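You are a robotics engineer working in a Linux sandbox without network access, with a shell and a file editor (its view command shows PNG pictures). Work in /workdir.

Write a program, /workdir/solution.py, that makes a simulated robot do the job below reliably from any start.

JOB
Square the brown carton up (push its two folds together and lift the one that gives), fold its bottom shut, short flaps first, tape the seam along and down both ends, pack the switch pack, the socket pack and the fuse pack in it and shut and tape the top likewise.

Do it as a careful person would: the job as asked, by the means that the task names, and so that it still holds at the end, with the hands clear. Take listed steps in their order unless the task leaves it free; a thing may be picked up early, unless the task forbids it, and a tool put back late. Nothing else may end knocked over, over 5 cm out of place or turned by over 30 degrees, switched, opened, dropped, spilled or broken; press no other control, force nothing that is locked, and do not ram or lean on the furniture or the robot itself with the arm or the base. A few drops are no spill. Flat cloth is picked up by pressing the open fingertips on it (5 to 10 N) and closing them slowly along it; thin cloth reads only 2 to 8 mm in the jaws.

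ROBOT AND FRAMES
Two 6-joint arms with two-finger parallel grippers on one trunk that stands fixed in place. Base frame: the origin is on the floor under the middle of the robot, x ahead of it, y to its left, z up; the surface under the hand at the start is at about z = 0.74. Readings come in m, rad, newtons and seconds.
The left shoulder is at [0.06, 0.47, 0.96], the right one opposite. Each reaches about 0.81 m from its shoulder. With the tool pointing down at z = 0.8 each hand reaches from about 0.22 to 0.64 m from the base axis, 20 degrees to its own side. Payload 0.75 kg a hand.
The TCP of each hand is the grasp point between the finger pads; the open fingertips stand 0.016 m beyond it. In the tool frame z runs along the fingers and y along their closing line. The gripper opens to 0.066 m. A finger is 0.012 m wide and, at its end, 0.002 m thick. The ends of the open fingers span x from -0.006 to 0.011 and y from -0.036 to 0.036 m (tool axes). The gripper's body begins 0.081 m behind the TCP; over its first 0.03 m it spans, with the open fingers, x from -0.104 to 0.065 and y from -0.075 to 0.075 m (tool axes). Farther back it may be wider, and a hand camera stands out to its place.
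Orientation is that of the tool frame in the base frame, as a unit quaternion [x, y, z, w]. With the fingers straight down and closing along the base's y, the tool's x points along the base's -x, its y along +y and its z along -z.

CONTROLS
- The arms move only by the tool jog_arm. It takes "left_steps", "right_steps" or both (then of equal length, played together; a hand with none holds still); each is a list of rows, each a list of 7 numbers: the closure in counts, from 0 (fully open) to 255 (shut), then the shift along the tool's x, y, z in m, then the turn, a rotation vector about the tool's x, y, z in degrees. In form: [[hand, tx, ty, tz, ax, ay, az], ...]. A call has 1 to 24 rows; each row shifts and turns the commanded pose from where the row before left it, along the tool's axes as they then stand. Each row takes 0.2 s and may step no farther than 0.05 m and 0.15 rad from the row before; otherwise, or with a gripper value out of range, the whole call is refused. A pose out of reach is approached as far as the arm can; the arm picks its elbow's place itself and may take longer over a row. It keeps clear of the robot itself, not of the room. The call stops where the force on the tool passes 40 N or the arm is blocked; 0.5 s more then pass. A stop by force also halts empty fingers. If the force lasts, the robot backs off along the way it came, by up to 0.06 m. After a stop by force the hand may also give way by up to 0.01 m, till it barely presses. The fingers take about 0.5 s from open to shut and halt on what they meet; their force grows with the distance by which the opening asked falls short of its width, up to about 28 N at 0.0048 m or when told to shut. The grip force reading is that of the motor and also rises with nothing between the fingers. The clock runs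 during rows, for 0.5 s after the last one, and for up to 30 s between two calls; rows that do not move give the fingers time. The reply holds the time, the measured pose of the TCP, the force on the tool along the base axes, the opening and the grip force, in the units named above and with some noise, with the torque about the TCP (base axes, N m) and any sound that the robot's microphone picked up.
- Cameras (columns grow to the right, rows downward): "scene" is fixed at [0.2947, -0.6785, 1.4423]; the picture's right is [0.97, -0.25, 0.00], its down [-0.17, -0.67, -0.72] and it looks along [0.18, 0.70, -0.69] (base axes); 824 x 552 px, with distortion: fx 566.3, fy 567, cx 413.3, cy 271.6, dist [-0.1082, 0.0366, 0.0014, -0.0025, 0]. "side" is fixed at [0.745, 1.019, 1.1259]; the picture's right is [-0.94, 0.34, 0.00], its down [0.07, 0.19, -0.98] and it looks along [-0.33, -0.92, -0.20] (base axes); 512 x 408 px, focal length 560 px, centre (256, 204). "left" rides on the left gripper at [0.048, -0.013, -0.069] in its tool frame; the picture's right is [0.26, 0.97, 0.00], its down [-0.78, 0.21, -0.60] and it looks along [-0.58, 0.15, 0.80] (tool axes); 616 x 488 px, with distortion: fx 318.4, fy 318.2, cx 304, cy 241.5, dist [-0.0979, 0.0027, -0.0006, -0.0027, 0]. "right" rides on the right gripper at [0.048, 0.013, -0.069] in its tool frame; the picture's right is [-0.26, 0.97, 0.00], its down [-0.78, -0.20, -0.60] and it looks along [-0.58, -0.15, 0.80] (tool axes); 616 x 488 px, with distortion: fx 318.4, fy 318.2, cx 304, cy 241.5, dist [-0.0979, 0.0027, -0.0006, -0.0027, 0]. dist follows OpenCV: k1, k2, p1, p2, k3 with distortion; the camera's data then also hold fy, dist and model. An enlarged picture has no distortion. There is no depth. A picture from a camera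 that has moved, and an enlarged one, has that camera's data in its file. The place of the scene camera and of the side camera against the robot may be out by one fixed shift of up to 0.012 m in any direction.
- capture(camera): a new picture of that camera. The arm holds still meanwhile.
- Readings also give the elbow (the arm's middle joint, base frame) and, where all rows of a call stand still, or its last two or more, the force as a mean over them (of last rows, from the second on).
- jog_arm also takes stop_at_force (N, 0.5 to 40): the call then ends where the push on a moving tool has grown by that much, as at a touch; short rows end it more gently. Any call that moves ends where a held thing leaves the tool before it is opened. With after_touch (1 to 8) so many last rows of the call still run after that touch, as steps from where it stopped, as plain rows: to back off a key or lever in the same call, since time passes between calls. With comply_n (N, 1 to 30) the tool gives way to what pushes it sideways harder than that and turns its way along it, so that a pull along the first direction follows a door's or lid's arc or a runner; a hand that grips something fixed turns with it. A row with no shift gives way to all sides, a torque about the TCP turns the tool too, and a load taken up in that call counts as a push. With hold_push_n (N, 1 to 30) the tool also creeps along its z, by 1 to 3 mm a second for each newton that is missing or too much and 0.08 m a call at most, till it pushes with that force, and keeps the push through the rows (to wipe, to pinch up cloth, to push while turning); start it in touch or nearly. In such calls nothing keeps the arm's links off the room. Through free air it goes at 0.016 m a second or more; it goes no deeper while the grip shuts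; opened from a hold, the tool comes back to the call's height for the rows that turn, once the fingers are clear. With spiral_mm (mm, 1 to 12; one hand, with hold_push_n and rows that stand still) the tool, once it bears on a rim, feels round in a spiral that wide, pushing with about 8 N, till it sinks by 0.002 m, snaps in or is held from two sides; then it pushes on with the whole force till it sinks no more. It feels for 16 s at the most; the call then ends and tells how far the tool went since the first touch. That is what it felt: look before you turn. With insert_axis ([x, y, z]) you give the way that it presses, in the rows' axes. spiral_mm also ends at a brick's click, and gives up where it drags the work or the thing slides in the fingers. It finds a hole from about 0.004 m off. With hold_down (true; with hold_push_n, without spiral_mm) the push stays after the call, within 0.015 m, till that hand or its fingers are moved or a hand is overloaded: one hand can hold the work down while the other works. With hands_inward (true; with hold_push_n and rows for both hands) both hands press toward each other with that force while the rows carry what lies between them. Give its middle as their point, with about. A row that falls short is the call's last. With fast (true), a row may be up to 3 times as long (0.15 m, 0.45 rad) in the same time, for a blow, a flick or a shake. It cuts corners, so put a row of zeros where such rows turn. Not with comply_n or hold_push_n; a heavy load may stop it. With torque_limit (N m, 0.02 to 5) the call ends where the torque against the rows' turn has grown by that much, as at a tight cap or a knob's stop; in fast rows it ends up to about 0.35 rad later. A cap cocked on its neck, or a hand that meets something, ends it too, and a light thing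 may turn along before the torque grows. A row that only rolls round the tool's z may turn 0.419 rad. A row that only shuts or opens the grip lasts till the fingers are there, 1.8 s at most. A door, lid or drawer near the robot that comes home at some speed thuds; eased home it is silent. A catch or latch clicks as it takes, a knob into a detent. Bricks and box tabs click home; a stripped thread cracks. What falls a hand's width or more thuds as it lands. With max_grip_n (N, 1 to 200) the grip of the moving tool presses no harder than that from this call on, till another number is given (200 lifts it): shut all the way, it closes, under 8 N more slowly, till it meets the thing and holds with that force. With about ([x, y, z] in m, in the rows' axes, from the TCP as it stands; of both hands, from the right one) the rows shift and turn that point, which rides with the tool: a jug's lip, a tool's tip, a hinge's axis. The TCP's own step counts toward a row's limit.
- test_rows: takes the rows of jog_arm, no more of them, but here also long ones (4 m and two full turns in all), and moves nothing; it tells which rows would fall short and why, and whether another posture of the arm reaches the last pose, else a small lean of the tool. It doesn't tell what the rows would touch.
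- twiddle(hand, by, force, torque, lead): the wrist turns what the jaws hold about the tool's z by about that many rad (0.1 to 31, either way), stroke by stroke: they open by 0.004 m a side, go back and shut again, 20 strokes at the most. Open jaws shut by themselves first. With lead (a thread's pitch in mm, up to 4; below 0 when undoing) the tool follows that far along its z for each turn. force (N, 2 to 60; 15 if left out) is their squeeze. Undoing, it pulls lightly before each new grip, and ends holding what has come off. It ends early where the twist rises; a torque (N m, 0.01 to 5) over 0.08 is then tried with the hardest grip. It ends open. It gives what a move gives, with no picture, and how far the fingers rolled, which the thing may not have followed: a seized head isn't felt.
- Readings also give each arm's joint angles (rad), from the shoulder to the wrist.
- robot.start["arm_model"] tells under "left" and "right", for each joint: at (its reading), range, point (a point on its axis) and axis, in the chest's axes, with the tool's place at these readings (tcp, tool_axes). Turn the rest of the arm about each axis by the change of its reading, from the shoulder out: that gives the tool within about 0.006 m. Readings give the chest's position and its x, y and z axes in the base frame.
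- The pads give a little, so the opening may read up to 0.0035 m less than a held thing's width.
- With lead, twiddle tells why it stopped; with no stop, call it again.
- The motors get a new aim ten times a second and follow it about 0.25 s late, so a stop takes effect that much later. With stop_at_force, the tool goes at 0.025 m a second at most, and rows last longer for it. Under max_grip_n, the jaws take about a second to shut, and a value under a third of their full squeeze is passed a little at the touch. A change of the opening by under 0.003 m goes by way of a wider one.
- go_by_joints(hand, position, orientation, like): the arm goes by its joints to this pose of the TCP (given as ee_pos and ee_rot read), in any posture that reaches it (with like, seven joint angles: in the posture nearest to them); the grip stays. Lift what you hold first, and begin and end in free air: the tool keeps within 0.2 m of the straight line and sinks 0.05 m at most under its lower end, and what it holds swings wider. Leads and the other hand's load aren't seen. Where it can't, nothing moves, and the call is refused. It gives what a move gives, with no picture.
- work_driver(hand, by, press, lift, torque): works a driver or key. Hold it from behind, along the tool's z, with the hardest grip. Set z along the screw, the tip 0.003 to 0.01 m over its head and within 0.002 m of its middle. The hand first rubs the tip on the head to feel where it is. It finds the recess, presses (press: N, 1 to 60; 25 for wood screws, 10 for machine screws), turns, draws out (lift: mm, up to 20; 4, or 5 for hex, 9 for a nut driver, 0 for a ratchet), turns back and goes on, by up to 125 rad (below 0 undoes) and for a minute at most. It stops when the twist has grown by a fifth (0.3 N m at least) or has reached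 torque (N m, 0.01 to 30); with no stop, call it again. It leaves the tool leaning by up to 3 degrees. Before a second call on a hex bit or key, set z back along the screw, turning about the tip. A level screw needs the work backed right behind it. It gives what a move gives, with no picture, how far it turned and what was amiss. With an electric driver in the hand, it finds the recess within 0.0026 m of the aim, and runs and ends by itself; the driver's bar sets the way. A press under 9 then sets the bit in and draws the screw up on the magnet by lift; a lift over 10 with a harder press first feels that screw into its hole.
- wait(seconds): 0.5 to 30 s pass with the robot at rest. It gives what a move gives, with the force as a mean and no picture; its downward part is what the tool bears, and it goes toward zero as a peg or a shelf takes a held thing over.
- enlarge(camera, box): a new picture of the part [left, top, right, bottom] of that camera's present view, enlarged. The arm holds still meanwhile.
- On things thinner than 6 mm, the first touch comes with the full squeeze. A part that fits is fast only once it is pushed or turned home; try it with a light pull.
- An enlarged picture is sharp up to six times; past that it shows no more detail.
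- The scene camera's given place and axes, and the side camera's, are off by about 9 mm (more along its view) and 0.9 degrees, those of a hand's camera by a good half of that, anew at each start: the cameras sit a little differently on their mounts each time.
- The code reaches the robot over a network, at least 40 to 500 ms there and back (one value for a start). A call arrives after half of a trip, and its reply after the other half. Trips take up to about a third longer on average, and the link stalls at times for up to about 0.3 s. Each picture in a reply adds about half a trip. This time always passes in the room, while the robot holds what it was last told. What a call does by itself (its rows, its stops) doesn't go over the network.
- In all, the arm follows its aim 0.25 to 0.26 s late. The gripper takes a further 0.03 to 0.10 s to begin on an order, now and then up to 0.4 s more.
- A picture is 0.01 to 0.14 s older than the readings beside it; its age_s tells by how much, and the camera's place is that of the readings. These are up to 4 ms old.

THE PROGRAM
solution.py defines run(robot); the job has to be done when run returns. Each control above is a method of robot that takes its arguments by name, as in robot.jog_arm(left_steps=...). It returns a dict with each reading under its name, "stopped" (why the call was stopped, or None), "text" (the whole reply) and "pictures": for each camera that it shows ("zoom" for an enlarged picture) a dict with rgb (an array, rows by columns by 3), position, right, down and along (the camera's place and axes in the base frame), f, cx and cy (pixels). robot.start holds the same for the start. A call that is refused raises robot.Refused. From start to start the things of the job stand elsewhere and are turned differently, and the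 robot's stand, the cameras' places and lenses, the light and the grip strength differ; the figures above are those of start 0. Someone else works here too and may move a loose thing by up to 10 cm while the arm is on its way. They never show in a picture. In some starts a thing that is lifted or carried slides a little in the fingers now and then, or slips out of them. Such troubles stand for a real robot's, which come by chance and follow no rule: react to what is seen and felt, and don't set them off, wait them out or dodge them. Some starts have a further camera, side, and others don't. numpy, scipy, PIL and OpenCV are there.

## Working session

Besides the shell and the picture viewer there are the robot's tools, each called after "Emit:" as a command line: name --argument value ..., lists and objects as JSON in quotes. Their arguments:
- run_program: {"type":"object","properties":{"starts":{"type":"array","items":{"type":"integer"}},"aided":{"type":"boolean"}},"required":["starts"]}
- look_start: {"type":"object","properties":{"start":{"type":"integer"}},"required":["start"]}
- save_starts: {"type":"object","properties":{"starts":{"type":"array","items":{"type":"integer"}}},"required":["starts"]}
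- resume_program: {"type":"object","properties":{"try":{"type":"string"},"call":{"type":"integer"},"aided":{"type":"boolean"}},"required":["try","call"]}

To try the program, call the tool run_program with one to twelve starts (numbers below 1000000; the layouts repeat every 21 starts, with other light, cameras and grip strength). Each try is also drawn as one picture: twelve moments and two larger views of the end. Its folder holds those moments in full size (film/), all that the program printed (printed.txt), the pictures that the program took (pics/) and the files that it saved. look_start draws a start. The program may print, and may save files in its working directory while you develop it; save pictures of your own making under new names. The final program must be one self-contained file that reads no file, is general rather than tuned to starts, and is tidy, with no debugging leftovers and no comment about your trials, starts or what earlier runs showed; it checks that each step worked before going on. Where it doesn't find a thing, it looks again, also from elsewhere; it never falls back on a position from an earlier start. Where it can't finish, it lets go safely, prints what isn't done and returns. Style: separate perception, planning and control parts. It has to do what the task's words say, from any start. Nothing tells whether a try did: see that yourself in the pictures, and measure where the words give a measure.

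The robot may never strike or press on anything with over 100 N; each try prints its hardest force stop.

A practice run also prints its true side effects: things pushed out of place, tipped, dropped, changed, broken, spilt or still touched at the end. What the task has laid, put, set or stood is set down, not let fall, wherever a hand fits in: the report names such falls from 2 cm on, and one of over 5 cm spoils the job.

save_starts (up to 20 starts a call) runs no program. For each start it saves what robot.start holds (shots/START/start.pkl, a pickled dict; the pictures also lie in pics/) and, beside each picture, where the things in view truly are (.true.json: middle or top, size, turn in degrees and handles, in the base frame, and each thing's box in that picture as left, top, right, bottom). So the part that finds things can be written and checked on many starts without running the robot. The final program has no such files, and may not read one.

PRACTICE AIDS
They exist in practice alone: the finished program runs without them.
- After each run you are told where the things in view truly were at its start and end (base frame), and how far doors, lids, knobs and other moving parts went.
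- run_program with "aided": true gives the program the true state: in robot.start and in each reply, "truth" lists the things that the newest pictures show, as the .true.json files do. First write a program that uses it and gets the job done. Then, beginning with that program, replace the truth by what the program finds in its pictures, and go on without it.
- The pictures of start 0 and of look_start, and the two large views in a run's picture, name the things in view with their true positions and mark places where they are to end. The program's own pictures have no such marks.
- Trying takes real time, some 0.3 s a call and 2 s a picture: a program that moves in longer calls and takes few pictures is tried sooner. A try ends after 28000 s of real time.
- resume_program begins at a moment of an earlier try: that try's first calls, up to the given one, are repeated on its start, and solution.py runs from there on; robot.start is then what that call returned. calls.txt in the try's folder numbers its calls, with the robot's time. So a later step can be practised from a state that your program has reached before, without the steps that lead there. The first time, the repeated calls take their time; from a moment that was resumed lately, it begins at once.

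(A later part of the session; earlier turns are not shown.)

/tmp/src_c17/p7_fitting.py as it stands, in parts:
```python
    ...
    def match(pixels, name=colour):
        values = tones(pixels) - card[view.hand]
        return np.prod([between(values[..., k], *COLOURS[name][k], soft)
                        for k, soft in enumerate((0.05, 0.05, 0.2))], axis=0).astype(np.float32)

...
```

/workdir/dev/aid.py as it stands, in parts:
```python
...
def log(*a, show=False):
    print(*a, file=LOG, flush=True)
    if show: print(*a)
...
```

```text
truly, at the start (base frame, m): brown carton middle [0.404, -0.041, 0.742], turned -73.0 degrees; switch pack middle [0.312, 0.188, 0.757], turned -50.0 degrees; brown carton inside top [0.361, -0.054, 0.818], turned -73.0 degrees; socket pack middle [0.485, 0.178, 0.759], turned 89.0 degrees; fuse pack middle [0.597, 0.166, 0.757], turned 28.0 degrees; brown carton back bottom flap middle [0.362, -0.211, 0.751], turned to 0.0 degrees (shut 90.0, open 0.0); brown carton back wall middle [0.447, -0.185, 0.751], turned to 178.0 degrees (shut 90.0, open 0.0); brown carton right bottom flap middle [0.376, -0.243, 0.744], turned to -0.0 degrees (shut 90.0, open 0.0); brown carton right wall middle [0.458, -0.218, 0.744], turned to 2.0 degrees (shut 90.0, open 0.0); brown carton front bottom flap middle [0.319, -0.067, 0.742], turned to 0.0 degrees (shut 90.0, open 0.0); brown carton back top flap middle [0.532, -0.159, 0.751], turned to 0.0 degrees (shut 90.0, open 0.0); brown carton left bottom flap middle [0.312, -0.032, 0.748], turned to 0.0 degrees (shut 90.0, open 0.0); brown carton left wall middle [0.394, -0.008, 0.748], turned to 2.0 degrees (shut 90.0, open 0.0); brown carton right top flap middle [0.539, -0.194, 0.744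], turned to -0.0 degrees (shut 90.0, open 0.0); brown carton front top flap middle [0.489, -0.015, 0.742], turned to 0.0 degrees (shut 90.0, open 0.0); brown carton left top flap middle [0.475, 0.017, 0.748], turned to 0.0 degrees (shut 90.0, open 0.0)
truly, at the end (base frame, m): brown carton middle [0.429, -0.029, 0.792], turned -38.0 degrees; switch pack middle [0.419, -0.119, 0.764], turned -40.0 degrees; brown carton inside top [0.381, -0.089, 0.748], turned -38.0 degrees; socket pack middle [0.419, -0.116, 0.8], turned 140.0 degrees; fuse pack middle [0.331, -0.052, 0.764], turned -40.0 degrees
truly, parts that move: brown carton back bottom flap turns from 90 (shut) to 0 (open) degrees: 0 at the start, -1.6 to 90.3 on the way, 90 at the end; brown carton back wall turns from 90 (shut) to 0 (open) degrees: 178 at the start, 45 to 178 on the way, 89.4 at the end; brown carton right bottom flap turns from 90 (shut) to 0 (open) degrees: -0 at the start, -0 to 148.7 on the way, 89.7 at the end; brown carton right wall turns from 90 (shut) to 0 (open) degrees: 2 at the start, 2 to 135 on the way, 90.6 at the end; brown carton front bottom flap turns from 90 (shut) to 0 (open) degrees: 0 at the start, -1.5 to 90.3 on the way, 90 at the end; brown carton back top flap turns from 90 (shut) to 0 (open) degrees: 0 at the start, -31.8 to 90.3 on the way, 89.8 at the end; brown carton left bottom flap turns from 90 (shut) to 0 (open) degrees: 0 at the start, 0 to 149.9 on the way, 89.7 at the end; brown carton left wall turns from 90 (shut) to 0 (open) degrees: 2 at the start, 2 to 135 on the way, 90.6 at the end
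== 0 look the table over @0 0s 
== 1 square the carton up @40 97s 
== 2 stand the carton bottom up @89 186s 
== 3 fold the bottom shut @104 206s 
== 4 tape the bottom @141 249s 
  strip |rrr|r|rrrr|rrrrrr|r|||r|||||r||||s (-13 0 -8) lateral 0 0
== 5 stand the carton on its bottom @220 356s 
== 6 open the top flaps wide @236 389s 
== 7 pack the switch pack @273 437s 
== 8 pack the socket pack @293 471s 
== 9 pack the fuse pack @321 531s 
== 10 fold the top shut @353 595s 
382 ['tuck:2481', 'fold_top'] STOP stopped in row 2 (right hand): the held thing left the tool; the commanded pose is now the measured one
== 11 tape the top @424 681s 
  strip |rrr|r|rrrr|rrrrrr|r|||r||r||||r|s (-15 0 -8) lateral 0 0
end @521

start 68: the program ran to its end; ended at 1280 s after 508 calls; force stops 0; side effects: none; picture: runs/084_start68/film.png
truly, at the start (base frame, m): brown carton middle [0.375, -0.03, 0.742], turned -90.0 degrees; switch pack middle [0.316, 0.207, 0.757], turned -83.0 degrees; brown carton inside top [0.33, -0.03, 0.818], turned -90.0 degrees; socket pack middle [0.467, 0.208, 0.759], turned 126.0 degrees; fuse pack middle [0.605, 0.085, 0.757], turned 81.0 degrees; brown carton left bottom flap middle [0.29, 0.005, 0.748], turned to 0.0 degrees (shut 90.0, open 0.0); brown carton front bottom flap middle [0.286, -0.03, 0.742], turned to 0.0 degrees (shut 90.0, open 0.0); brown carton left wall middle [0.375, 0.005, 0.748], turned to 2.0 degrees (shut 90.0, open 0.0); brown carton back bottom flap middle [0.286, -0.18, 0.751], turned to 0.0 degrees (shut 90.0, open 0.0); brown carton back wall middle [0.375, -0.18, 0.751], turned to 178.0 degrees (shut 90.0, open 0.0); brown carton right bottom flap middle [0.29, -0.215, 0.744], turned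 to -0.0 degrees (shut 90.0, open 0.0); brown carton left top flap middle [0.46, 0.005, 0.748], turned to 0.0 degrees (shut 90.0, open 0.0); brown carton front top flap middle [0.464, -0.03, 0.742], turned to 0.0 degrees (shut 90.0, open 0.0); brown carton right wall middle [0.375, -0.215, 0.744], turned to 2.0 degrees (shut 90.0, open 0.0); brown carton back top flap middle [0.464, -0.18, 0.751], turned to 0.0 degrees (shut 90.0, open 0.0); brown carton right top flap middle [0.46, -0.215, 0.744], turned to -0.0 degrees (shut 90.0, open 0.0)
truly, at the end (base frame, m): brown carton middle [0.431, -0.027, 0.792], turned -40.0 degrees; switch pack middle [0.419, -0.118, 0.764], turned -40.0 degrees; brown carton inside top [0.381, -0.086, 0.748], turned -40.0 degrees; socket pack middle [0.419, -0.118, 0.8], turned 140.0 degrees; fuse pack middle [0.337, -0.047, 0.764], turned 139.0 degrees
truly, parts that move: brown carton left bottom flap turns from 90 (shut) to 0 (open) degrees: 0 at the start, 0 to 149.9 on the way, 89.7 at the end; brown carton front bottom flap turns from 90 (shut) to 0 (open) degrees: 0 at the start, -1.5 to 90.3 on the way, 90 at the end; brown carton left wall turns from 90 (shut) to 0 (open) degrees: 2 at the start, 2 to 135 on the way, 88.3 at the end; brown carton back bottom flap turns from 90 (shut) to 0 (open) degrees: 0 at the start, -1.5 to 90.4 on the way, 90 at the end; brown carton back wall turns from 90 (shut) to 0 (open) degrees: 178 at the start, 45 to 178 on the way, 91.7 at the end; brown carton right bottom flap turns from 90 (shut) to 0 (open) degrees: -0 at the start, -0 to 150.9 on the way, 89.7 at the end; brown carton left top flap turns from 90 (shut) to 0 (open) degrees: 0 at the start, -104 to 99.1 on the way,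 89.8 at the end; brown carton front top flap turns from 90 (shut) to 0 (open) degrees: 0 at the start, -32.2 to 90.3 on the way, 90.2 at the end
== 0 look the table over @0 0s 
== 1 square the carton up @40 115s 
== 2 stand the carton bottom up @79 176s 
== 3 fold the bottom shut @93 196s 
== 4 tape the bottom @130 236s 
  strip |rrr||rrrrr|rrrrrr|r|||r|||||r||||s (-15 0 -9) lateral 0 0
== 5 stand the carton on its bottom @211 349s 
== 6 open the top flaps wide @226 401s 
== 7 pack the switch pack @262 447s 
== 8 pack the socket pack @283 489s 
== 9 pack the fuse pack @308 541s 
== 10 fold the top shut @342 601s 
370 ['tuck:2481', 'fold_top'] STOP stopped in row 2 (right hand): the held thing left the tool; the commanded pose is now the measured one
== 11 tape the top @413 687s 
  strip |rrr|r|rrrr|rrrrrr|r|||r|||||r|||sr|s (-15 0 -7) lateral 0 0
end @506

start 69: the program ran to its end; ended at 1202 s after 533 calls; force stops 0; side effects: none; picture: runs/084_start69/film.png
truly, at the start (base frame, m): brown carton middle [0.482, 0.026, 0.742], turned -111.0 degrees; switch pack middle [0.36, 0.249, 0.757], turned 145.0 degrees; brown carton inside top [0.441, 0.042, 0.818], turned -111.0 degrees; socket pack middle [0.512, 0.232, 0.759], turned -3.0 degrees; fuse pack middle [0.684, 0.21, 0.757], turned -39.0 degrees; brown carton back bottom flap middle [0.346, -0.083, 0.751], turned to 0.0 degrees (shut 90.0, open 0.0); brown carton right bottom flap middle [0.337, -0.117, 0.744], turned to -0.0 degrees (shut 90.0, open 0.0); brown carton back wall middle [0.429, -0.114, 0.751], turned to 178.0 degrees (shut 90.0, open 0.0); brown carton right wall middle [0.417, -0.148, 0.744], turned to 2.0 degrees (shut 90.0, open 0.0); brown carton front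 bottom flap middle [0.399, 0.057, 0.742], turned to 0.0 degrees (shut 90.0, open 0.0); brown carton left bottom flap middle [0.415, 0.089, 0.748], turned to 0.0 degrees (shut 90.0, open 0.0); brown carton back top flap middle [0.512, -0.146, 0.751], turned to 0.0 degrees (shut 90.0, open 0.0); brown carton left wall middle [0.495, 0.059, 0.748], turned to 2.0 degrees (shut 90.0, open 0.0); brown carton right top flap middle [0.496, -0.177, 0.744], turned to -0.0 degrees (shut 90.0, open 0.0); brown carton front top flap middle [0.565, -0.006, 0.742], turned to 0.0 degrees (shut 90.0, open 0.0); brown carton left top flap middle [0.574, 0.029, 0.748], turned to 0.0 degrees (shut 90.0, open 0.0)
truly, at the end (base frame, m): brown carton middle [0.435, -0.032, 0.792], turned -40.0 degrees; switch pack middle [0.425, -0.124, 0.764], turned 141.0 degrees; brown carton inside top [0.385, -0.09, 0.748], turned -40.0 degrees; socket pack middle [0.425, -0.124, 0.8], turned -38.0 degrees; fuse pack middle [0.348, -0.059, 0.764], turned -38.0 degrees
truly, parts that move: brown carton back bottom flap turns from 90 (shut) to 0 (open) degrees: 0 at the start, 0 to 90.3 on the way, 90 at the end; brown carton right bottom flap turns from 90 (shut) to 0 (open) degrees: -0 at the start, -0 to 149.8 on the way, 89.7 at the end; brown carton back wall turns from 90 (shut) to 0 (open) degrees: 178 at the start, 45 to 178 on the way, 91.4 at the end; brown carton right wall turns from 90 (shut) to 0 (open) degrees: 2 at the start, 2 to 135 on the way, 88.6 at the end; brown carton front bottom flap turns from 90 (shut) to 0 (open) degrees: 0 at the start, 0 to 90.3 on the way, 90 at the end; brown carton left bottom flap turns from 90 (shut) to 0 (open) degrees: 0 at the start, 0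 to 149.8 on the way, 89.7 at the end; brown carton back top flap turns from 90 (shut) to 0 (open) degrees: 0 at the start, -27.8 to 90.3 on the way, 90 at the end; brown carton left wall turns from 90 (shut) to 0 (open) degrees: 2 at the start, 2 to 135 on the way, 88.6 at the end
== 0 look the table over @0 0s 
== 1 square the carton up @40 119s 
== 2 stand the carton bottom up @99 204s 
== 3 fold the bottom shut @114 225s 
== 4 tape the bottom @151 263s 
  strip |rr||r|r|rrrr|rrrrrr||||r|r||||r|s (-12 0 -7) lateral 0 0
== 5 stand the carton on its bottom @231 359s 
== 6 open the top flaps wide @248 415s 
== 7 pack the switch pack @284 449s 
== 8 pack the socket pack @307 485s 
== 9 pack the fuse pack @334 535s 
== 10 fold the top shut @370 592s 
== 11 tape the top @438 667s 
  strip |rrr|r|rrr|rrrrrr|r|||r|r|||||r|srsrs (-15 0 -3) lateral 0 0
end @531

start 70: the program ran to its end; ended at 1147 s after 488 calls; force stops 0; side effects: none; picture: runs/084_start70/film.png
truly, at the start (base frame, m): brown carton middle [0.371, -0.064, 0.742], turned -77.0 degrees; switch pack middle [0.32, 0.227, 0.757], turned -6.0 degrees; brown carton inside top [0.328, -0.074, 0.818], turned -77.0 degrees; socket pack middle [0.502, 0.205, 0.759], turned -76.0 degrees; fuse pack middle [0.667, 0.234, 0.757], turned 73.0 degrees; brown carton front bottom flap middle [0.285, -0.084, 0.742], turned to 0.0 degrees (shut 90.0, open 0.0); brown carton left bottom flap middle [0.281, -0.049, 0.748], turned to 0.0 degrees (shut 90.0, open 0.0); brown carton back bottom flap middle [0.32, -0.23, 0.751], turned to 0.0 degrees (shut 90.0, open 0.0); brown carton left wall middle [0.363, -0.03, 0.748], turned to 2.0 degrees (shut 90.0, open 0.0); brown carton back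 wall middle [0.406, -0.21, 0.751], turned to 178.0 degrees (shut 90.0, open 0.0); brown carton right bottom flap middle [0.332, -0.263, 0.744], turned to -0.0 degrees (shut 90.0, open 0.0); brown carton right wall middle [0.414, -0.244, 0.744], turned to 2.0 degrees (shut 90.0, open 0.0); brown carton front top flap middle [0.458, -0.043, 0.742], turned to 0.0 degrees (shut 90.0, open 0.0); brown carton left top flap middle [0.446, -0.01, 0.748], turned to 0.0 degrees (shut 90.0, open 0.0); brown carton back top flap middle [0.493, -0.189, 0.751], turned to 0.0 degrees (shut 90.0, open 0.0); brown carton right top flap middle [0.497, -0.224, 0.744], turned to -0.0 degrees (shut 90.0, open 0.0)
truly, at the end (base frame, m): brown carton middle [0.437, -0.026, 0.792], turned -46.0 degrees; switch pack middle [0.414, -0.114, 0.764], turned -47.0 degrees; brown carton inside top [0.381, -0.079, 0.748], turned -46.0 degrees; socket pack middle [0.413, -0.112, 0.8], turned -47.0 degrees; fuse pack middle [0.337, -0.034, 0.764], turned 133.0 degrees
truly, parts that move: brown carton front bottom flap turns from 90 (shut) to 0 (open) degrees: 0 at the start, -0.9 to 90.3 on the way, 90 at the end; brown carton left bottom flap turns from 90 (shut) to 0 (open) degrees: 0 at the start, 0 to 149.8 on the way, 89.7 at the end; brown carton back bottom flap turns from 90 (shut) to 0 (open) degrees: 0 at the start, -1.4 to 90.3 on the way, 90 at the end; brown carton left wall turns from 90 (shut) to 0 (open) degrees: 2 at the start, 2 to 135 on the way, 90 at the end; brown carton back wall turns from 90 (shut) to 0 (open) degrees: 178 at the start, 45 to 178 on the way, 90 at the end; brown carton right bottom flap turns from 90 (shut) to 0 (open) degrees: -0 at the start,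 -0 to 150.6 on the way, 89.7 at the end; brown carton right wall turns from 90 (shut) to 0 (open) degrees: 2 at the start, 2 to 135 on the way, 90 at the end; brown carton front top flap turns from 90 (shut) to 0 (open) degrees: 0 at the start, -31 to 90.3 on the way, 90.1 at the end
== 0 look the table over @0 0s 
== 1 square the carton up @40 102s 
== 2 stand the carton bottom up @66 151s 
== 3 fold the bottom shut @84 181s 
== 4 tape the bottom @121 222s 
  strip |rrr||rrr|rrrrrrr|r|||r||||||r|||s (-8 0 -1) lateral 0 0
== 5 stand the carton on its bottom @203 331s 
== 6 open the top flaps wide @219 359s 
== 7 pack the switch pack @256 398s 
== 8 pack the socket pack @278 445s 
== 9 pack the fuse pack @304 490s 
== 10 fold the top shut @338 551s 
365 ['tuck:2481', 'fold_top'] STOP stopped in row 2 (right hand): the held thing left the tool; the commanded pose is now the measured one
== 11 tape the top @408 643s 
  strip |rrr|r|rrrr|rrrrrr|r|||r||r||||r|s (-11 0 -8) lateral 0 0
end @486

start 71: the program ran to its end; ended at 1146 s after 507 calls; force stops 0; side effects: none; picture: runs/084_start71/film.png
truly, at the start (base frame, m): brown carton middle [0.392, -0.045, 0.742], turned -90.0 degrees; switch pack middle [0.325, 0.151, 0.757], turned -132.0 degrees; brown carton inside top [0.348, -0.045, 0.818], turned -90.0 degrees; socket pack middle [0.5, 0.174, 0.759], turned 172.0 degrees; fuse pack middle [0.576, 0.073, 0.757], turned 143.0 degrees; brown carton back bottom flap middle [0.303, -0.195, 0.751], turned to 0.0 degrees (shut 90.0, open 0.0); brown carton back wall middle [0.392, -0.195, 0.751], turned to 178.0 degrees (shut 90.0, open 0.0); brown carton front bottom flap middle [0.304, -0.045, 0.742], turned to 0.0 degrees (shut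 90.0, open 0.0); brown carton right bottom flap middle [0.307, -0.23, 0.744], turned to -0.0 degrees (shut 90.0, open 0.0); brown carton left bottom flap middle [0.307, -0.01, 0.748], turned to 0.0 degrees (shut 90.0, open 0.0); brown carton right wall middle [0.392, -0.23, 0.744], turned to 2.0 degrees (shut 90.0, open 0.0); brown carton left wall middle [0.392, -0.01, 0.748], turned to 2.0 degrees (shut 90.0, open 0.0); brown carton back top flap middle [0.481, -0.195, 0.751], turned to 0.0 degrees (shut 90.0, open 0.0); brown carton front top flap middle [0.481, -0.045, 0.742], turned to 0.0 degrees (shut 90.0, open 0.0); brown carton right top flap middle [0.477, -0.23, 0.744], turned to -0.0 degrees (shut 90.0, open 0.0); brown carton left top flap middle [0.477, -0.01, 0.748], turned to 0.0 degrees (shut 90.0, open 0.0)
truly, at the end (base frame, m): brown carton middle [0.43, -0.032, 0.792], turned -40.0 degrees; switch pack middle [0.416, -0.119, 0.764], turned -41.0 degrees; brown carton inside top [0.381, -0.091, 0.748], turned -40.0 degrees; socket pack middle [0.416, -0.121, 0.8], turned 140.0 degrees; fuse pack middle [0.333, -0.054, 0.764], turned 139.0 degrees
truly, parts that move: brown carton back bottom flap turns from 90 (shut) to 0 (open) degrees: 0 at the start, -0.4 to 90.3 on the way, 90 at the end; brown carton back wall turns from 90 (shut) to 0 (open) degrees: 178 at the start, 45 to 178 on the way, 89.7 at the end; brown carton front bottom flap turns from 90 (shut) to 0 (open) degrees: 0 at the start, -0.2 to 90.3 on the way, 90 at the end; brown carton right bottom flap turns from 90 (shut) to 0 (open) degrees: -0 at the start, -0 to 146.4 on the way, 89.7 at the end; brown carton left bottom flap turns from 90 (shut) to 0 (open) degrees: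 0 at the start, 0 to 150 on the way, 89.7 at the end; brown carton right wall turns from 90 (shut) to 0 (open) degrees: 2 at the start, 2 to 135 on the way, 90.3 at the end; brown carton left wall turns from 90 (shut) to 0 (open) degrees: 2 at the start, 2 to 135 on the way, 90.3 at the end; brown carton back top flap turns from 90 (shut) to 0 (open) degrees: 0 at the start, -31.5 to 90.3 on the way, 90 at the end
== 0 look the table over @0 0s 
== 1 square the carton up @40 91s 
== 2 stand the carton bottom up @74 155s 
== 3 fold the bottom shut @90 183s 
== 4 tape the bottom @127 226s 
  strip |rrr||rrrrr|rrrrrr|r|||r||||r|||||s (-13 0 -8) lateral 0 0
== 5 stand the carton on its bottom @208 338s 
== 6 open the top flaps wide @227 365s 
== 7 pack the switch pack @263 409s 
== 8 pack the socket pack @284 454s 
== 9 pack the fuse pack @310 501s 
== 10 fold the top shut @342 549s 
369 ['tuck:2481', 'fold_top'] STOP stopped in row 2 (right hand): the held thing left the tool; the commanded pose is now the measured one
== 11 tape the top @411 637s 
  strip |rrr|r|rrrr|rrrrrr|r|||r||r||||r|s (-17 0 -8) lateral 0 0
end @505

start 72: the program ran to its end; ended at 1234 s after 536 calls; force stops 0; side effects: none; picture: runs/084_start72/film.png
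truly, at the start (base frame, m): brown carton middle [0.409, -0.151, 0.742], turned -84.0 degrees; switch pack middle [0.35, 0.055, 0.757], turned 62.0 degrees; brown carton inside top [0.365, -0.155, 0.818], turned -84.0 degrees; socket pack middle [0.497, 0.069, 0.759], turned 126.0 degrees; fuse pack middle [0.611, -0.133, 0.757], turned 96.0 degrees; brown carton back wall middle [0.424, -0.3, 0.751], turned to 178.0 degrees (shut 90.0, open 0.0); brown carton right wall middle [0.428, -0.335, 0.744], turned to 2.0 degrees (shut 90.0, open 0.0); brown carton back top flap middle [0.513, -0.291, 0.751], turned to 0.0 degrees (shut 90.0, open 0.0); brown carton back bottom flap middle [0.336, -0.309, 0.751], turned to 0.0 degrees (shut 90.0, open 0.0); brown carton right top flap middle [0.512, -0.327, 0.744], turned to -0.0 degrees (shut 90.0, open 0.0); brown carton right bottom flap middle [0.343, -0.344, 0.744], turned to -0.0 degrees (shut 90.0, open 0.0); brown carton front top flap middle [0.498, -0.142, 0.742], turned to 0.0 degrees (shut 90.0, open 0.0); brown carton left wall middle [0.406, -0.116, 0.748], turned to 2.0 degrees (shut 90.0, open 0.0); brown carton front bottom flap middle [0.321, -0.16, 0.742], turned to 0.0 degrees (shut 90.0, open 0.0); brown carton left top flap middle [0.49, -0.108, 0.748], turned to 0.0 degrees (shut 90.0, open 0.0); brown carton left bottom flap middle [0.321, -0.125, 0.748], turned to 0.0 degrees (shut 90.0, open 0.0)
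truly, at the end (base frame, m): brown carton middle [0.43, -0.034, 0.792], turned -41.0 degrees; switch pack middle [0.417, -0.125, 0.764], turned 140.0 degrees; brown carton inside top [0.38, -0.092, 0.748], turned -41.0 degrees; socket pack middle [0.42, -0.125, 0.8], turned 141.0 degrees; fuse pack middle [0.337, -0.056, 0.764], turned 139.0 degrees
truly, parts that move: brown carton back wall turns from 90 (shut) to 0 (open) degrees: 178 at the start, 45 to 178 on the way, 92.5 at the end; brown carton right wall turns from 90 (shut) to 0 (open) degrees: 2 at the start, 2 to 135 on the way, 87.5 at the end; brown carton back top flap turns from 90 (shut) to 0 (open) degrees: 0 at the start, -31.9 to 90.3 on the way, 90 at the end; brown carton back bottom flap turns from 90 (shut) to 0 (open) degrees: 0 at the start, -1.6 to 90.3 on the way, 90 at the end; brown carton right top flap turns from 90 (shut) to 0 (open) degrees: -0 at the start, -103 to 104.3 on the way, 89.9 at the end; brown carton right bottom flap turns from 90 (shut) to 0 (open) degrees: -0 at the start, -0 to 150.1 on the way, 89.7 at the end; brown carton front top flap turns from 90 (shut) to 0 (open) degrees: 0 at the start, -32.9 to 90.3 on the way, 90.2 at the end; brown carton left wall turns from 90 (shut) to 0 (open) degrees: 2 at the start, 2 to 135 on the way, 87.5 at the end
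== 0 look the table over @0 0s 
== 1 square the carton up @40 103s 
== 2 stand the carton bottom up @106 218s 
== 3 fold the bottom shut @121 238s 
== 4 tape the bottom @158 280s 
  strip |rrr|r|rrrr|rrrrrr|r|||r|||||r||||s (-14 0 -8) lateral 0 0
== 5 stand the carton on its bottom @237 384s 
== 6 open the top flaps wide @252 441s 
== 7 pack the switch pack @290 485s 
== 8 pack the socket pack @312 525s 
== 9 pack the fuse pack @338 572s 
== 10 fold the top shut @370 621s 
399 ['tuck:2481', 'fold_top'] STOP stopped in row 2 (right hand): the held thing left the tool; the commanded pose is now the measured one
== 11 tape the top @441 698s 
  strip |rrr|r|rrrr|rrrrrr|r|||r|r|||||r|s (-15 0 -7) lateral 0 0
end @534

start 73: the program ran to its end; ended at 1230 s after 552 calls; force stops 0; side effects: none; picture: runs/084_start73/film.png
truly, at the start (base frame, m): brown carton middle [0.418, -0.162, 0.742], turned -107.0 degrees; switch pack middle [0.312, 0.076, 0.757], turned -93.0 degrees; brown carton inside top [0.375, -0.149, 0.818], turned -107.0 degrees; socket pack middle [0.423, 0.083, 0.759], turned 76.0 degrees; fuse pack middle [0.536, 0.095, 0.757], turned -155.0 degrees; brown carton back top flap middle [0.457, -0.332, 0.751], turned to 0.0 degrees (shut 90.0, open 0.0); brown carton back wall middle [0.373, -0.305, 0.751], turned to 178.0 degrees (shut 90.0, open 0.0); brown carton right top flap middle [0.443, -0.364, 0.744], turned to -0.0 degrees (shut 90.0, open 0.0); brown carton front top flap middle [0.502, -0.189, 0.742], turned to 0.0 degrees (shut 90.0, open 0.0); brown carton right wall middle [0.362, -0.339, 0.744], turned to 2.0 degrees (shut 90.0, open 0.0); brown carton left top flap middle [0.509, -0.154, 0.748], turned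 to 0.0 degrees (shut 90.0, open 0.0); brown carton left wall middle [0.428, -0.129, 0.748], turned to 2.0 degrees (shut 90.0, open 0.0); brown carton back bottom flap middle [0.288, -0.278, 0.751], turned to 0.0 degrees (shut 90.0, open 0.0); brown carton right bottom flap middle [0.281, -0.313, 0.744], turned to -0.0 degrees (shut 90.0, open 0.0); brown carton front bottom flap middle [0.333, -0.135, 0.742], turned to 0.0 degrees (shut 90.0, open 0.0); brown carton left bottom flap middle [0.347, -0.103, 0.748], turned to 0.0 degrees (shut 90.0, open 0.0)
truly, at the end (base frame, m): brown carton middle [0.433, -0.031, 0.792], turned -41.0 degrees; switch pack middle [0.421, -0.122, 0.764], turned -41.0 degrees; brown carton inside top [0.382, -0.089, 0.748], turned -41.0 degrees; socket pack middle [0.421, -0.123, 0.8], turned 139.0 degrees; fuse pack middle [0.34, -0.05, 0.764], turned 139.0 degrees
truly, parts that move: brown carton back top flap turns from 90 (shut) to 0 (open) degrees: 0 at the start, -30.3 to 90.3 on the way, 90.1 at the end; brown carton back wall turns from 90 (shut) to 0 (open) degrees: 178 at the start, 45 to 178 on the way, 91.5 at the end; brown carton right top flap turns from 90 (shut) to 0 (open) degrees: -0 at the start, -102.2 to 104.3 on the way, 89.9 at the end; brown carton front top flap turns from 90 (shut) to 0 (open) degrees: 0 at the start, -34.7 to 90.3 on the way, 90.2 at the end; brown carton right wall turns from 90 (shut) to 0 (open) degrees: 2 at the start, 2 to 135 on the way, 88.5 at the end; brown carton left top flap turns from 90 (shut) to 0 (open) degrees: 0 at the start, -102.3 to 99.8 on the way, 89.9 at the end; brown carton left wall turns from 90 (shut) to 0 (open) degrees: 2 at the start, 2 to 135 on the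 way, 88.5 at the end; brown carton back bottom flap turns from 90 (shut) to 0 (open) degrees: 0 at the start, -1.7 to 90.4 on the way, 90 at the end
== 0 look the table over @0 0s 
== 1 square the carton up @41 122s 
== 2 stand the carton bottom up @129 232s 
== 3 fold the bottom shut @144 251s 
== 4 tape the bottom @183 289s 
  strip |rrr|r|rrr|rrrrrrr|r|||r|||||r||||s (-11 0 -3) lateral 0 0
== 5 stand the carton on its bottom @258 385s 
== 6 open the top flaps wide @273 422s 
== 7 pack the switch pack @311 461s 
== 8 pack the socket pack @332 500s 
== 9 pack the fuse pack @361 560s 
== 10 fold the top shut @392 607s 
== 11 tape the top @460 680s 
  strip |rrr|r|rrrr|rrrrrr|r|||r||r||||r|s (-8 0 -6) lateral 0 0
end @550

start 74: the program ran to its end; ended at 1237 s after 551 calls; force stops 0; side effects: none; picture: runs/084_start74/film.png
truly, at the start (base frame, m): brown carton middle [0.431, -0.031, 0.742], turned -110.0 degrees; switch pack middle [0.415, 0.175, 0.757], turned -99.0 degrees; brown carton inside top [0.389, -0.016, 0.818], turned -110.0 degrees; socket pack middle [0.676, 0.199, 0.759], turned 5.0 degrees; fuse pack middle [0.656, 0.091, 0.757], turned -177.0 degrees; brown carton back bottom flap middle [0.297, -0.142, 0.751], turned to 0.0 degrees (shut 90.0, open 0.0); brown carton left bottom flap middle [0.363, 0.031, 0.748], turned to 0.0 degrees (shut 90.0, open 0.0); brown carton back wall middle [0.381, -0.172, 0.751], turned to 178.0 degrees (shut 90.0, open 0.0); brown carton right bottom flap middle [0.289, -0.177, 0.744], turned to -0.0 degrees (shut 90.0, open 0.0); brown carton right wall middle [0.369, -0.206, 0.744], turned to 2.0 degrees (shut 90.0, open 0.0); brown carton front bottom flap middle [0.348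, -0.001, 0.742], turned to 0.0 degrees (shut 90.0, open 0.0); brown carton left wall middle [0.443, 0.002, 0.748], turned to 2.0 degrees (shut 90.0, open 0.0); brown carton back top flap middle [0.464, -0.202, 0.751], turned to 0.0 degrees (shut 90.0, open 0.0); brown carton front top flap middle [0.515, -0.061, 0.742], turned to 0.0 degrees (shut 90.0, open 0.0); brown carton left top flap middle [0.523, -0.027, 0.748], turned to 0.0 degrees (shut 90.0, open 0.0); red tape gun middle [0.535, -0.358, 0.769], turned -8.0 degrees
truly, at the end (base frame, m): brown carton middle [0.487, -0.03, 0.792], turned -40.0 degrees; switch pack middle [0.476, -0.121, 0.764], turned 140.0 degrees; brown carton inside top [0.438, -0.089, 0.748], turned -40.0 degrees; socket pack middle [0.477, -0.12, 0.8], turned -43.0 degrees; fuse pack middle [0.395, -0.046, 0.764], turned 139.0 degrees
truly, parts that move: brown carton back bottom flap turns from 90 (shut) to 0 (open) degrees: 0 at the start, -3.1 to 90.3 on the way, 90 at the end; brown carton left bottom flap turns from 90 (shut) to 0 (open) degrees: 0 at the start, 0 to 148.1 on the way, 89.7 at the end; brown carton back wall turns from 90 (shut) to 0 (open) degrees: 178 at the start, 51.5 to 178 on the way, 91.6 at the end; brown carton right bottom flap turns from 90 (shut) to 0 (open) degrees: -0 at the start, -0 to 151 on the way, 89.7 at the end; brown carton right wall turns from 90 (shut) to 0 (open) degrees: 2 at the start, 2 to 128.5 on the way, 88.4 at the end; brown carton front bottom flap turns from 90 (shut) to 0 (open) degrees: 0 at the start, -2.5 to 90.3 on the way, 90 at the end; brown carton left wall turns from 90 (shut) to 0 (open) degrees: 2 at the start, 2 to 128.5 on the way, 88.4 at the end; brown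 carton back top flap turns from 90 (shut) to 0 (open) degrees: 0 at the start, -29.7 to 90.3 on the way, 90 at the end
== 0 look the table over @0 0s 
== 1 square the carton up @40 121s 
== 2 stand the carton bottom up @94 196s 
== 3 fold the bottom shut @108 216s 
== 4 tape the bottom @145 254s 
  strip |rrr|r|rrrr|rrrrrr|r|||r|||||r||||s (-16 0 -8) lateral 0 0
== 5 stand the carton on its bottom @230 361s 
== 6 open the top flaps wide @260 449s 
== 7 pack the switch pack @297 484s 
== 8 pack the socket pack @317 518s 
== 9 pack the fuse pack @346 567s 
== 10 fold the top shut @381 620s 
== 11 tape the top @452 700s 
  strip |rsrsrrr|r|rrrr|rrrrrr|r|||r|||||r|||sr|s (-15 0 -8) lateral 0 0
end @549

start 75: the program ran to its end; ended at 1221 s after 526 calls; force stops 0; side effects: none; picture: runs/084_start75/film.png
truly, at the start (base frame, m): brown carton middle [0.345, 0.039, 0.742], turned -90.0 degrees; switch pack middle [0.257, 0.225, 0.757], turned 121.0 degrees; brown carton inside top [0.3, 0.039, 0.818], turned -90.0 degrees; socket pack middle [0.49, 0.264, 0.759], turned -150.0 degrees; fuse pack middle [0.582, 0.066, 0.757], turned 155.0 degrees; brown carton back wall middle [0.344, -0.111, 0.751], turned to 178.0 degrees (shut 90.0, open 0.0); brown carton left wall middle [0.345, 0.074, 0.748], turned to 2.0 degrees (shut 90.0, open 0.0); brown carton back top flap middle [0.433, -0.111, 0.751], turned to 0.0 degrees (shut 90.0, open 0.0); brown carton front top flap middle [0.433, 0.039, 0.742], turned to 0.0 degrees (shut 90.0, open 0.0); brown carton back bottom flap middle [0.255, -0.111, 0.751], turned to 0.0 degrees (shut 90.0, open 0.0); brown carton left top flap middle [0.43, 0.074, 0.748], turned to 0.0 degrees (shut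 90.0, open 0.0); brown carton right wall middle [0.344, -0.146, 0.744], turned to 2.0 degrees (shut 90.0, open 0.0); brown carton front bottom flap middle [0.256, 0.039, 0.742], turned to 0.0 degrees (shut 90.0, open 0.0); brown carton left bottom flap middle [0.26, 0.074, 0.748], turned to 0.0 degrees (shut 90.0, open 0.0); brown carton right top flap middle [0.429, -0.146, 0.744], turned to -0.0 degrees (shut 90.0, open 0.0); brown carton right bottom flap middle [0.259, -0.146, 0.744], turned to -0.0 degrees (shut 90.0, open 0.0)
truly, at the end (base frame, m): brown carton middle [0.43, -0.027, 0.792], turned -40.0 degrees; switch pack middle [0.416, -0.121, 0.764], turned 140.0 degrees; brown carton inside top [0.381, -0.085, 0.748], turned -40.0 degrees; socket pack middle [0.419, -0.12, 0.8], turned 140.0 degrees; fuse pack middle [0.333, -0.05, 0.764], turned 140.0 degrees
truly, parts that move: brown carton back wall turns from 90 (shut) to 0 (open) degrees: 178 at the start, 45 to 178 on the way, 91.5 at the end; brown carton left wall turns from 90 (shut) to 0 (open) degrees: 2 at the start, 2 to 135 on the way, 88.5 at the end; brown carton back top flap turns from 90 (shut) to 0 (open) degrees: 0 at the start, -30.9 to 90.3 on the way, 90 at the end; brown carton front top flap turns from 90 (shut) to 0 (open) degrees: 0 at the start, -32.5 to 90.3 on the way, 90.2 at the end; brown carton back bottom flap turns from 90 (shut) to 0 (open) degrees: 0 at the start, -1.5 to 90.3 on the way, 90 at the end; brown carton left top flap turns from 90 (shut) to 0 (open) degrees: 0 at the start, -101.8 to 97.1 on the way, 89.8 at the end; brown carton right wall turns from 90 (shut) to 0 (open) degrees: 2 at the start, 2 to 135 on the way, 88.5 at the end; brown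 carton front bottom flap turns from 90 (shut) to 0 (open) degrees: 0 at the start, -1.2 to 90.3 on the way, 90 at the end
== 0 look the table over @0 0s 
== 1 square the carton up @40 109s 
== 2 stand the carton bottom up @78 167s 
== 3 fold the bottom shut @93 188s 
== 4 tape the bottom @130 229s 
  strip |rrr|r|rrrr|rrrrrr|r|||r|||||r||||s (-17 0 -10) lateral 0 0
== 5 stand the carton on its bottom @214 344s 
== 6 open the top flaps wide @232 400s 
== 7 pack the switch pack @268 439s 
== 8 pack the socket pack @304 504s 
== 9 pack the fuse pack @328 545s 
== 10 fold the top shut @364 601s 
== 11 tape the top @433 681s 
  strip |rsrsrrr|r|rrrr|rrrrrr|r||||r|||||r||sr|s (-16 0 -8) lateral 0 0
end @524
```

```bash
cd /workdir; ls runs/084_start69 runs/084_start69/film | head -80 | tr '\n' ' '; python3 -c "
from PIL import Image
import glob
print(Image.open('runs/084_start69/film.png').size)
for f in sorted(glob.glob('runs/084_start69/film/*')): print(f, Image.open(f).size)"
```

```text
runs/084_start69: calls.txt film film.png joints.pkl log.txt pics printed.txt see040_survey.pkl see050_lying.pkl see063_carton.pkl see073_lying.pkl see099_carton.pkl see114_carton.pkl see133_carton.pkl see151_carton.pkl see155_lying.pkl see169_carton.pkl see169_held.pkl see227_lying.pkl see231_carton.pkl see248_carton.pkl see266_carton.pkl see284_carton.pkl see286_lying.pkl see297_held.pkl see300_carton.pkl see307_lying.pkl see311_lying.pkl see321_held.pkl see324_carton.pkl see334_lying.pkl see336_lying.pkl see344_lying.pkl see346_lying.pkl see359_held.pkl see362_carton.pkl see370_lying.pkl see389_carton.pkl see404_carton.pkl see438_carton.pkl see451_carton.pkl see455_lying.pkl see468_carton.pkl see468_held.pkl see527_lying.pkl see531_carton.pkl solution.py state0.pkl state1.pkl state10.pkl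 state11.pkl state2.pkl state3.pkl state4.pkl state5.pkl state6.pkl state7.pkl state8.pkl state9.pkl  runs/084_start69/film: 00_0s.png 01_36s.png 02_73s.png 03_137s.png 04_195s.png 05_286s.png 06_401s.png 07_552s.png 08_767s.png 09_901s.png 10_1060s.png 11_1202s.png (1280, 1000)
runs/084_start69/film/00_0s.png (640, 400)
runs/084_start69/film/01_36s.png (640, 400)
runs/084_start69/film/02_73s.png (640, 400)
runs/084_start69/film/03_137s.png (640, 400)
runs/084_start69/film/04_195s.png (640, 400)
runs/084_start69/film/05_286s.png (640, 400)
runs/084_start69/film/06_401s.png (640, 400)
runs/084_start69/film/07_552s.png (640, 400)
runs/084_start69/film/08_767s.png (640, 400)
runs/084_start69/film/09_901s.png (640, 400)
runs/084_start69/film/10_1060s.png (640, 400)
runs/084_start69/film/11_1202s.png (640, 400)
```

View /workdir/runs/084_start69/film.png

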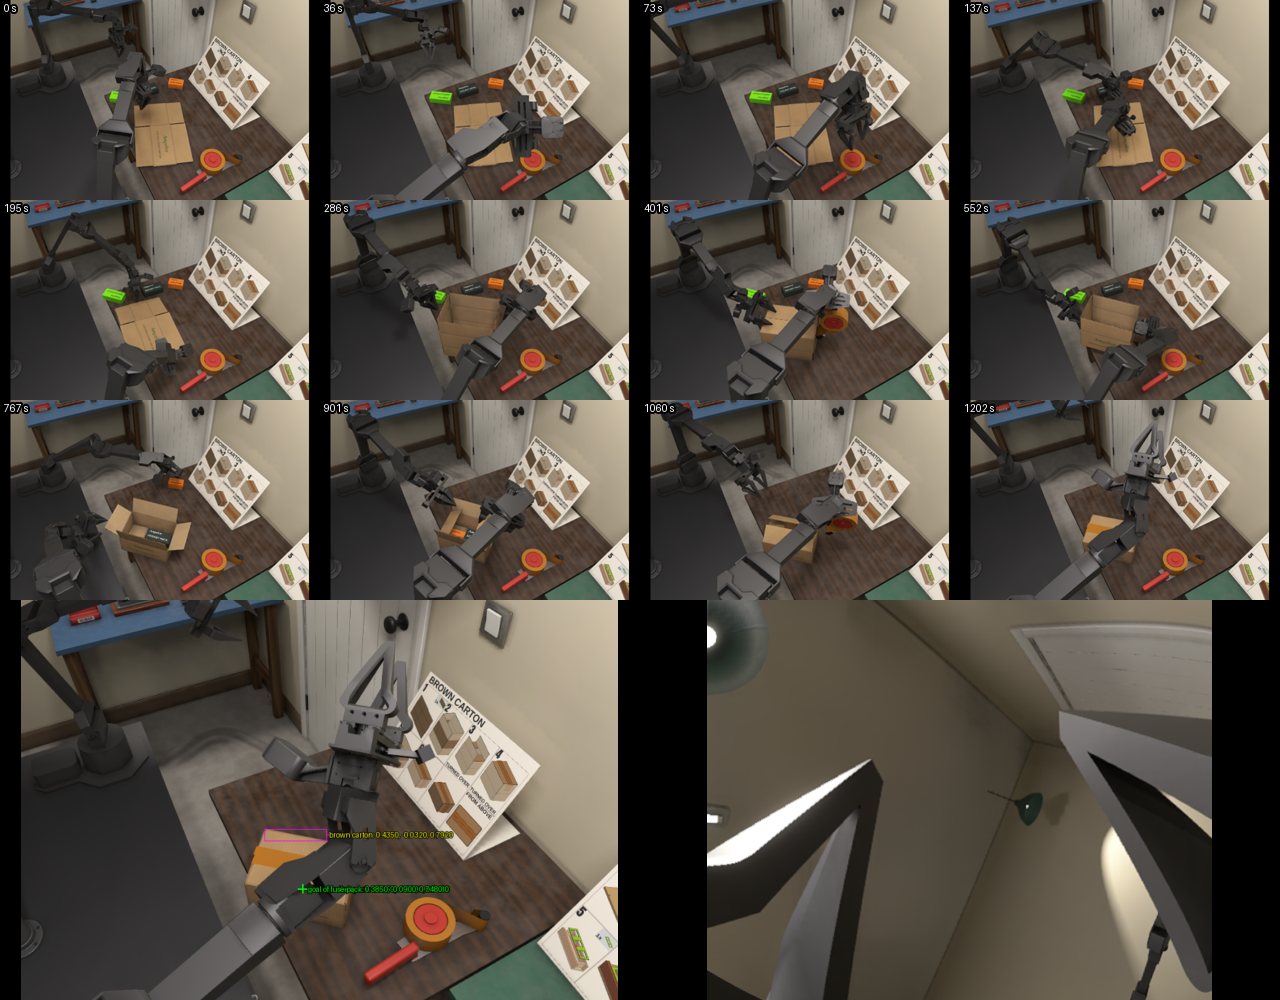

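```bash
cd /workdir; cat > dev/ends.py <<'P'
import sys,re,glob
for pat in sys.argv[1:]:
  for r in sorted(glob.glob(f'runs/{pat}*')):
    h=[];first=[];last=[];step='';tilt=''
    for l in open(r+'/log.txt'):
        if l.startswith('== '): step=l.split()[1]
        if 'see held' in l: tilt=re.findall(r'\(.*?\)',l)[-1:] 
        if 'run_strip' in l and 'jog_' in l and 'heard:' in l: h+=[x.strip()[0] for x in l.split('heard:')[1].split(',')]
        m=re.match(r'\s+roller \((.*?), (.*?), (.*?)\) \((.*?) (.*?) (.*?)\).*give \((.*?) .*? (.*?)\)',l)
        if m:
            a,z,p=map(float,m.groups()[:3])
            if h and a>0.09 and p>84: first.append('%s@%d/%s'%(''.join(h),1000*z,m[6]))
            if h and a<-0.1 and p!=42: last.append('%s@%d/%s%s'%(''.join(h),1000*z,m[6],'c' if p>50 else ''))
            h=[]
        if l.startswith('  strip') or l.startswith('  SNAG'):
            print(r[5:8],r[14:],'B' if step=='4' else 'T',tilt[0].split()[1] if tilt else '',' '.join(first),'||',' '.join(last)); first=[];last=[]
P
python3 dev/ends.py 084 082
```

```text
084 58 B 1 r@-49/-51 r@-35/-39 r@-11/-15 || r@-7/-15 r@-32/-36 s@-46/-48c
084 58 T 4 r@-49/-51 r@-35/-37 r@-11/-13 || r@-7/-14 r@-12/-16 r@-32/-35 s@-46/-48c
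084 65 B 3 r@-49/-49 r@-22/-27 r@-11/-16 r@11/10 || r@0/3 r@-7/-15 r@-37/-39 s@-46/-50c
084 65 T 4 r@-49/-49 r@-35/-40 r@-11/-15 || r@-7/-13 r@-17/-18 r@-37/-36 s@-46/-49c
084 66 B 0 r@-49/-48 r@-35/-38 r@-11/-12 r@2/6 || r@-7/-13 r@-12/-17 r@-37/-38 s@-46/-47c
084 66 T -1 r@-49/-50 r@-35/-39 r@-11/-15 r@11/13 || r@-7/-15 r@-12/-18 r@-37/-39 s@-46/-49c
084 67 B 11 r@-49/-51 r@-22/-26 r@-11/-16 r@18/16 || r@-7/-16 r@-32/-36 s@-46/-50c
084 67 T 11 r@-49/-50 r@-35/-38 r@-11/-14 r@2/5 || r@-7/-14 r@-17/-20 r@-37/-37 s@-46/-48c
084 68 B 10 r@-49/-51 r@-22/-26 r@-11/-15 || r@-7/-16 r@-32/-35 s@-46/-49c
084 68 T 10 r@-49/-51 r@-35/-38 r@-11/-13 r@11/12 || r@-7/-16 r@-32/-38 sr@-47/-51 s@-46/-49c
084 69 B 10 r@-35/-36 r@-22/-26 r@-11/-15 r@2/3 || r@0/1 r@-7/-15 r@-12/-20 r@-32/-36 s@-46/-50c
084 69 T 11 r@-49/-50 r@-35/-38 r@-11/-15 r@2/3 || r@-7/-15 r@-12/-19 r@-37/-37 srsrs@-46/-48c
084 70 B 2 r@-49/-51 r@-35/-39 r@-11/-14 || r@-7/-15 r@-37/-40 s@-46/-48c
084 70 T 3 r@-49/-49 r@-22/-26 r@-11/-14 r@2/7 || r@-7/-14 r@-17/-25 r@-37/-39 s@-46/-48c
084 71 B 11 r@-49/-51 r@-22/-26 r@-11/-14 || r@-7/-15 r@-27/-35 s@-46/-50c
084 71 T 10 r@-49/-50 r@-35/-37 r@-11/-14 r@2/5 || r@-7/-13 r@-17/-18 r@-37/-40 s@-46/-50c
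084 72 B 9 r@-49/-52 r@-22/-26 r@-11/-15 r@18/15 || r@-7/-16 r@-32/-36 s@-46/-49c
084 72 T 10 r@-49/-51 r@-35/-37 r@-11/-12 r@2/4 || r@-7/-14 r@-12/-18 r@-37/-40 s@-46/-49c
084 73 B 0 r@-49/-51 r@-35/-38 r@-11/-15 r@2/4 || r@-7/-15 r@-32/-35 s@-46/-49c
084 73 T 0 r@-49/-50 r@-35/-36 r@-11/-13 r@2/6 || r@-7/-13 r@-17/-20 r@-37/-38 s@-46/-48c
084 74 B 10 r@-43/-50 r@-22/-27 r@-11/-17 r@11/13 || r@-7/-15 r@-32/-36 s@-46/-49c
084 74 T 8 rsr@-49/-52 sr@-43/-47 r@-35/-39 r@-11/-15 r@11/13 || r@-7/-16 r@-32/-36 sr@-47/-50 s@-46/-50c
084 75 B 12 r@-49/-52 r@-22/-27 r@-11/-16 r@2/4 || r@-7/-16 r@-32/-38 s@-46/-50c
084 75 T 4 rsr@-49/-52 sr@-43/-46 r@-35/-38 r@-11/-15 r@11/13 || r@-12/-21 r@-37/-39 sr@-47/-49 s@-46/-50c
082 49 B 3 r@-49/-48 r@-35/-37 r@-11/-13 r@2/6 || r@-7/-14 r@-37/-38 s@-46/-48c
082 49 T 2 r@-49/-49 r@-35/-38 r@-11/-14 || r@-7/-13 r@-12/-17 r@-37/-39 s@-46/-48c
082 54 B 1 r@-49/-48 r@-35/-39 r@-11/-15 r@2/5 || r@-7/-14 r@-12/-18 r@-32/-36 s@-46/-49c
082 55 B 4 r@-49/-50 r@-22/-26 r@-11/-14 || r@-12/-19 r@-37/-40 s@-46/-49c
082 55 T 3 r@-49/-51 r@-35/-38 r@-11/-15 r@11/12 || r@-7/-16 r@-37/-41 srs@-46/-52c
082 56 B 11 r@-49/-53 r@-22/-26 r@-11/-15 r@2/2 || r@0/0 r@-7/-15 r@-32/-36 s@-46/-50c
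082 56 T 12 r@-49/-51 r@-35/-39 r@-11/-15 r@2/3 || r@-7/-17 r@-37/-40 srs@-46/-51c
082 57 B 0 r@-49/-49 r@-35/-39 r@-11/-16 r@2/4 || r@-7/-14 r@-17/-23 r@-37/-38 s@-46/-48c
082 57 T -0 r@-49/-49 r@-35/-38 r@-11/-15 r@2/5 || r@-7/-14 r@-12/-19 r@-37/-38 s@-46/-50c
082 58 B 5 r@-49/-52 r@-22/-27 r@-11/-15 || r@-7/-14 r@-32/-35 s@-46/-48c
082 59 B 8 r@-49/-47 r@-22/-25 r@-11/-14 r@2/6 || r@-7/-15 r@-32/-39 s@-46/-46c
082 59 T 11 r@-49/-48 r@-35/-38 r@-11/-12 r@2/6 || 
082 59 T 10 r@-49/-49 sr@-35/-39 r@-22/-24 r@-11/-14 || r@-7/-15 r@-12/-19 r@-32/-37 s@-46/-48c
082 60 B 4 r@-49/-50 r@-22/-25 r@-11/-13 r@11/11 || r@0/2 r@-12/-19 r@-32/-37 s@-46/-49c
082 60 T 11 r@-35/-13 r@-22/5 || 
082 60 T 5 r@-49/-50 sr@-35/-38 r@-22/-24 r@-11/-13 r@18/16 || r@-7/-14 r@-12/-19 r@-37/-38 s@-46/-47c
082 61 B -0 r@-49/-50 r@-35/-38 r@-11/-14 r@2/5 || r@-7/-14 r@-12/-17 r@-37/-38 s@-46/-48c
082 61 T 2 r@-49/-49 r@-35/-37 r@-11/-13 r@11/13 || r@-7/-13 r@-17/-19 r@-42/-42 s@-46/-49c
082 62 B 6 r@-49/-50 r@-22/-27 r@-11/-15 r@18/14 || r@-7/-15 r@-32/-37 s@-46/-48c
082 62 T 11 r@-49/-50 r@-22/-26 r@-11/-15 r@18/16 || r@0/12 r@-7/-15 r@-27/-32 sr@-47/-50 s@-46/-47c
082 63 B 9 r@-43/-48 r@-22/-26 r@-11/-15 || r@-7/-16 r@-32/-35 s@-46/-48c
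082 63 T 2 r@-49/-49 r@-35/-37 r@-11/-13 r@11/12 || r@-7/-13 r@-12/-17 r@-37/-37 s@-46/-49c
082 64 B 9 r@-49/-49 r@-22/-27 r@-11/-16 || r@-7/-15 r@-32/-38 s@-46/-48c
082 64 T 9 r@-49/-50 srsr@-43/-47 r@-22/-26 r@-11/-15 r@11/14 || r@-7/-15 r@-12/-20 r@-37/-38 s@-46/-50c
```

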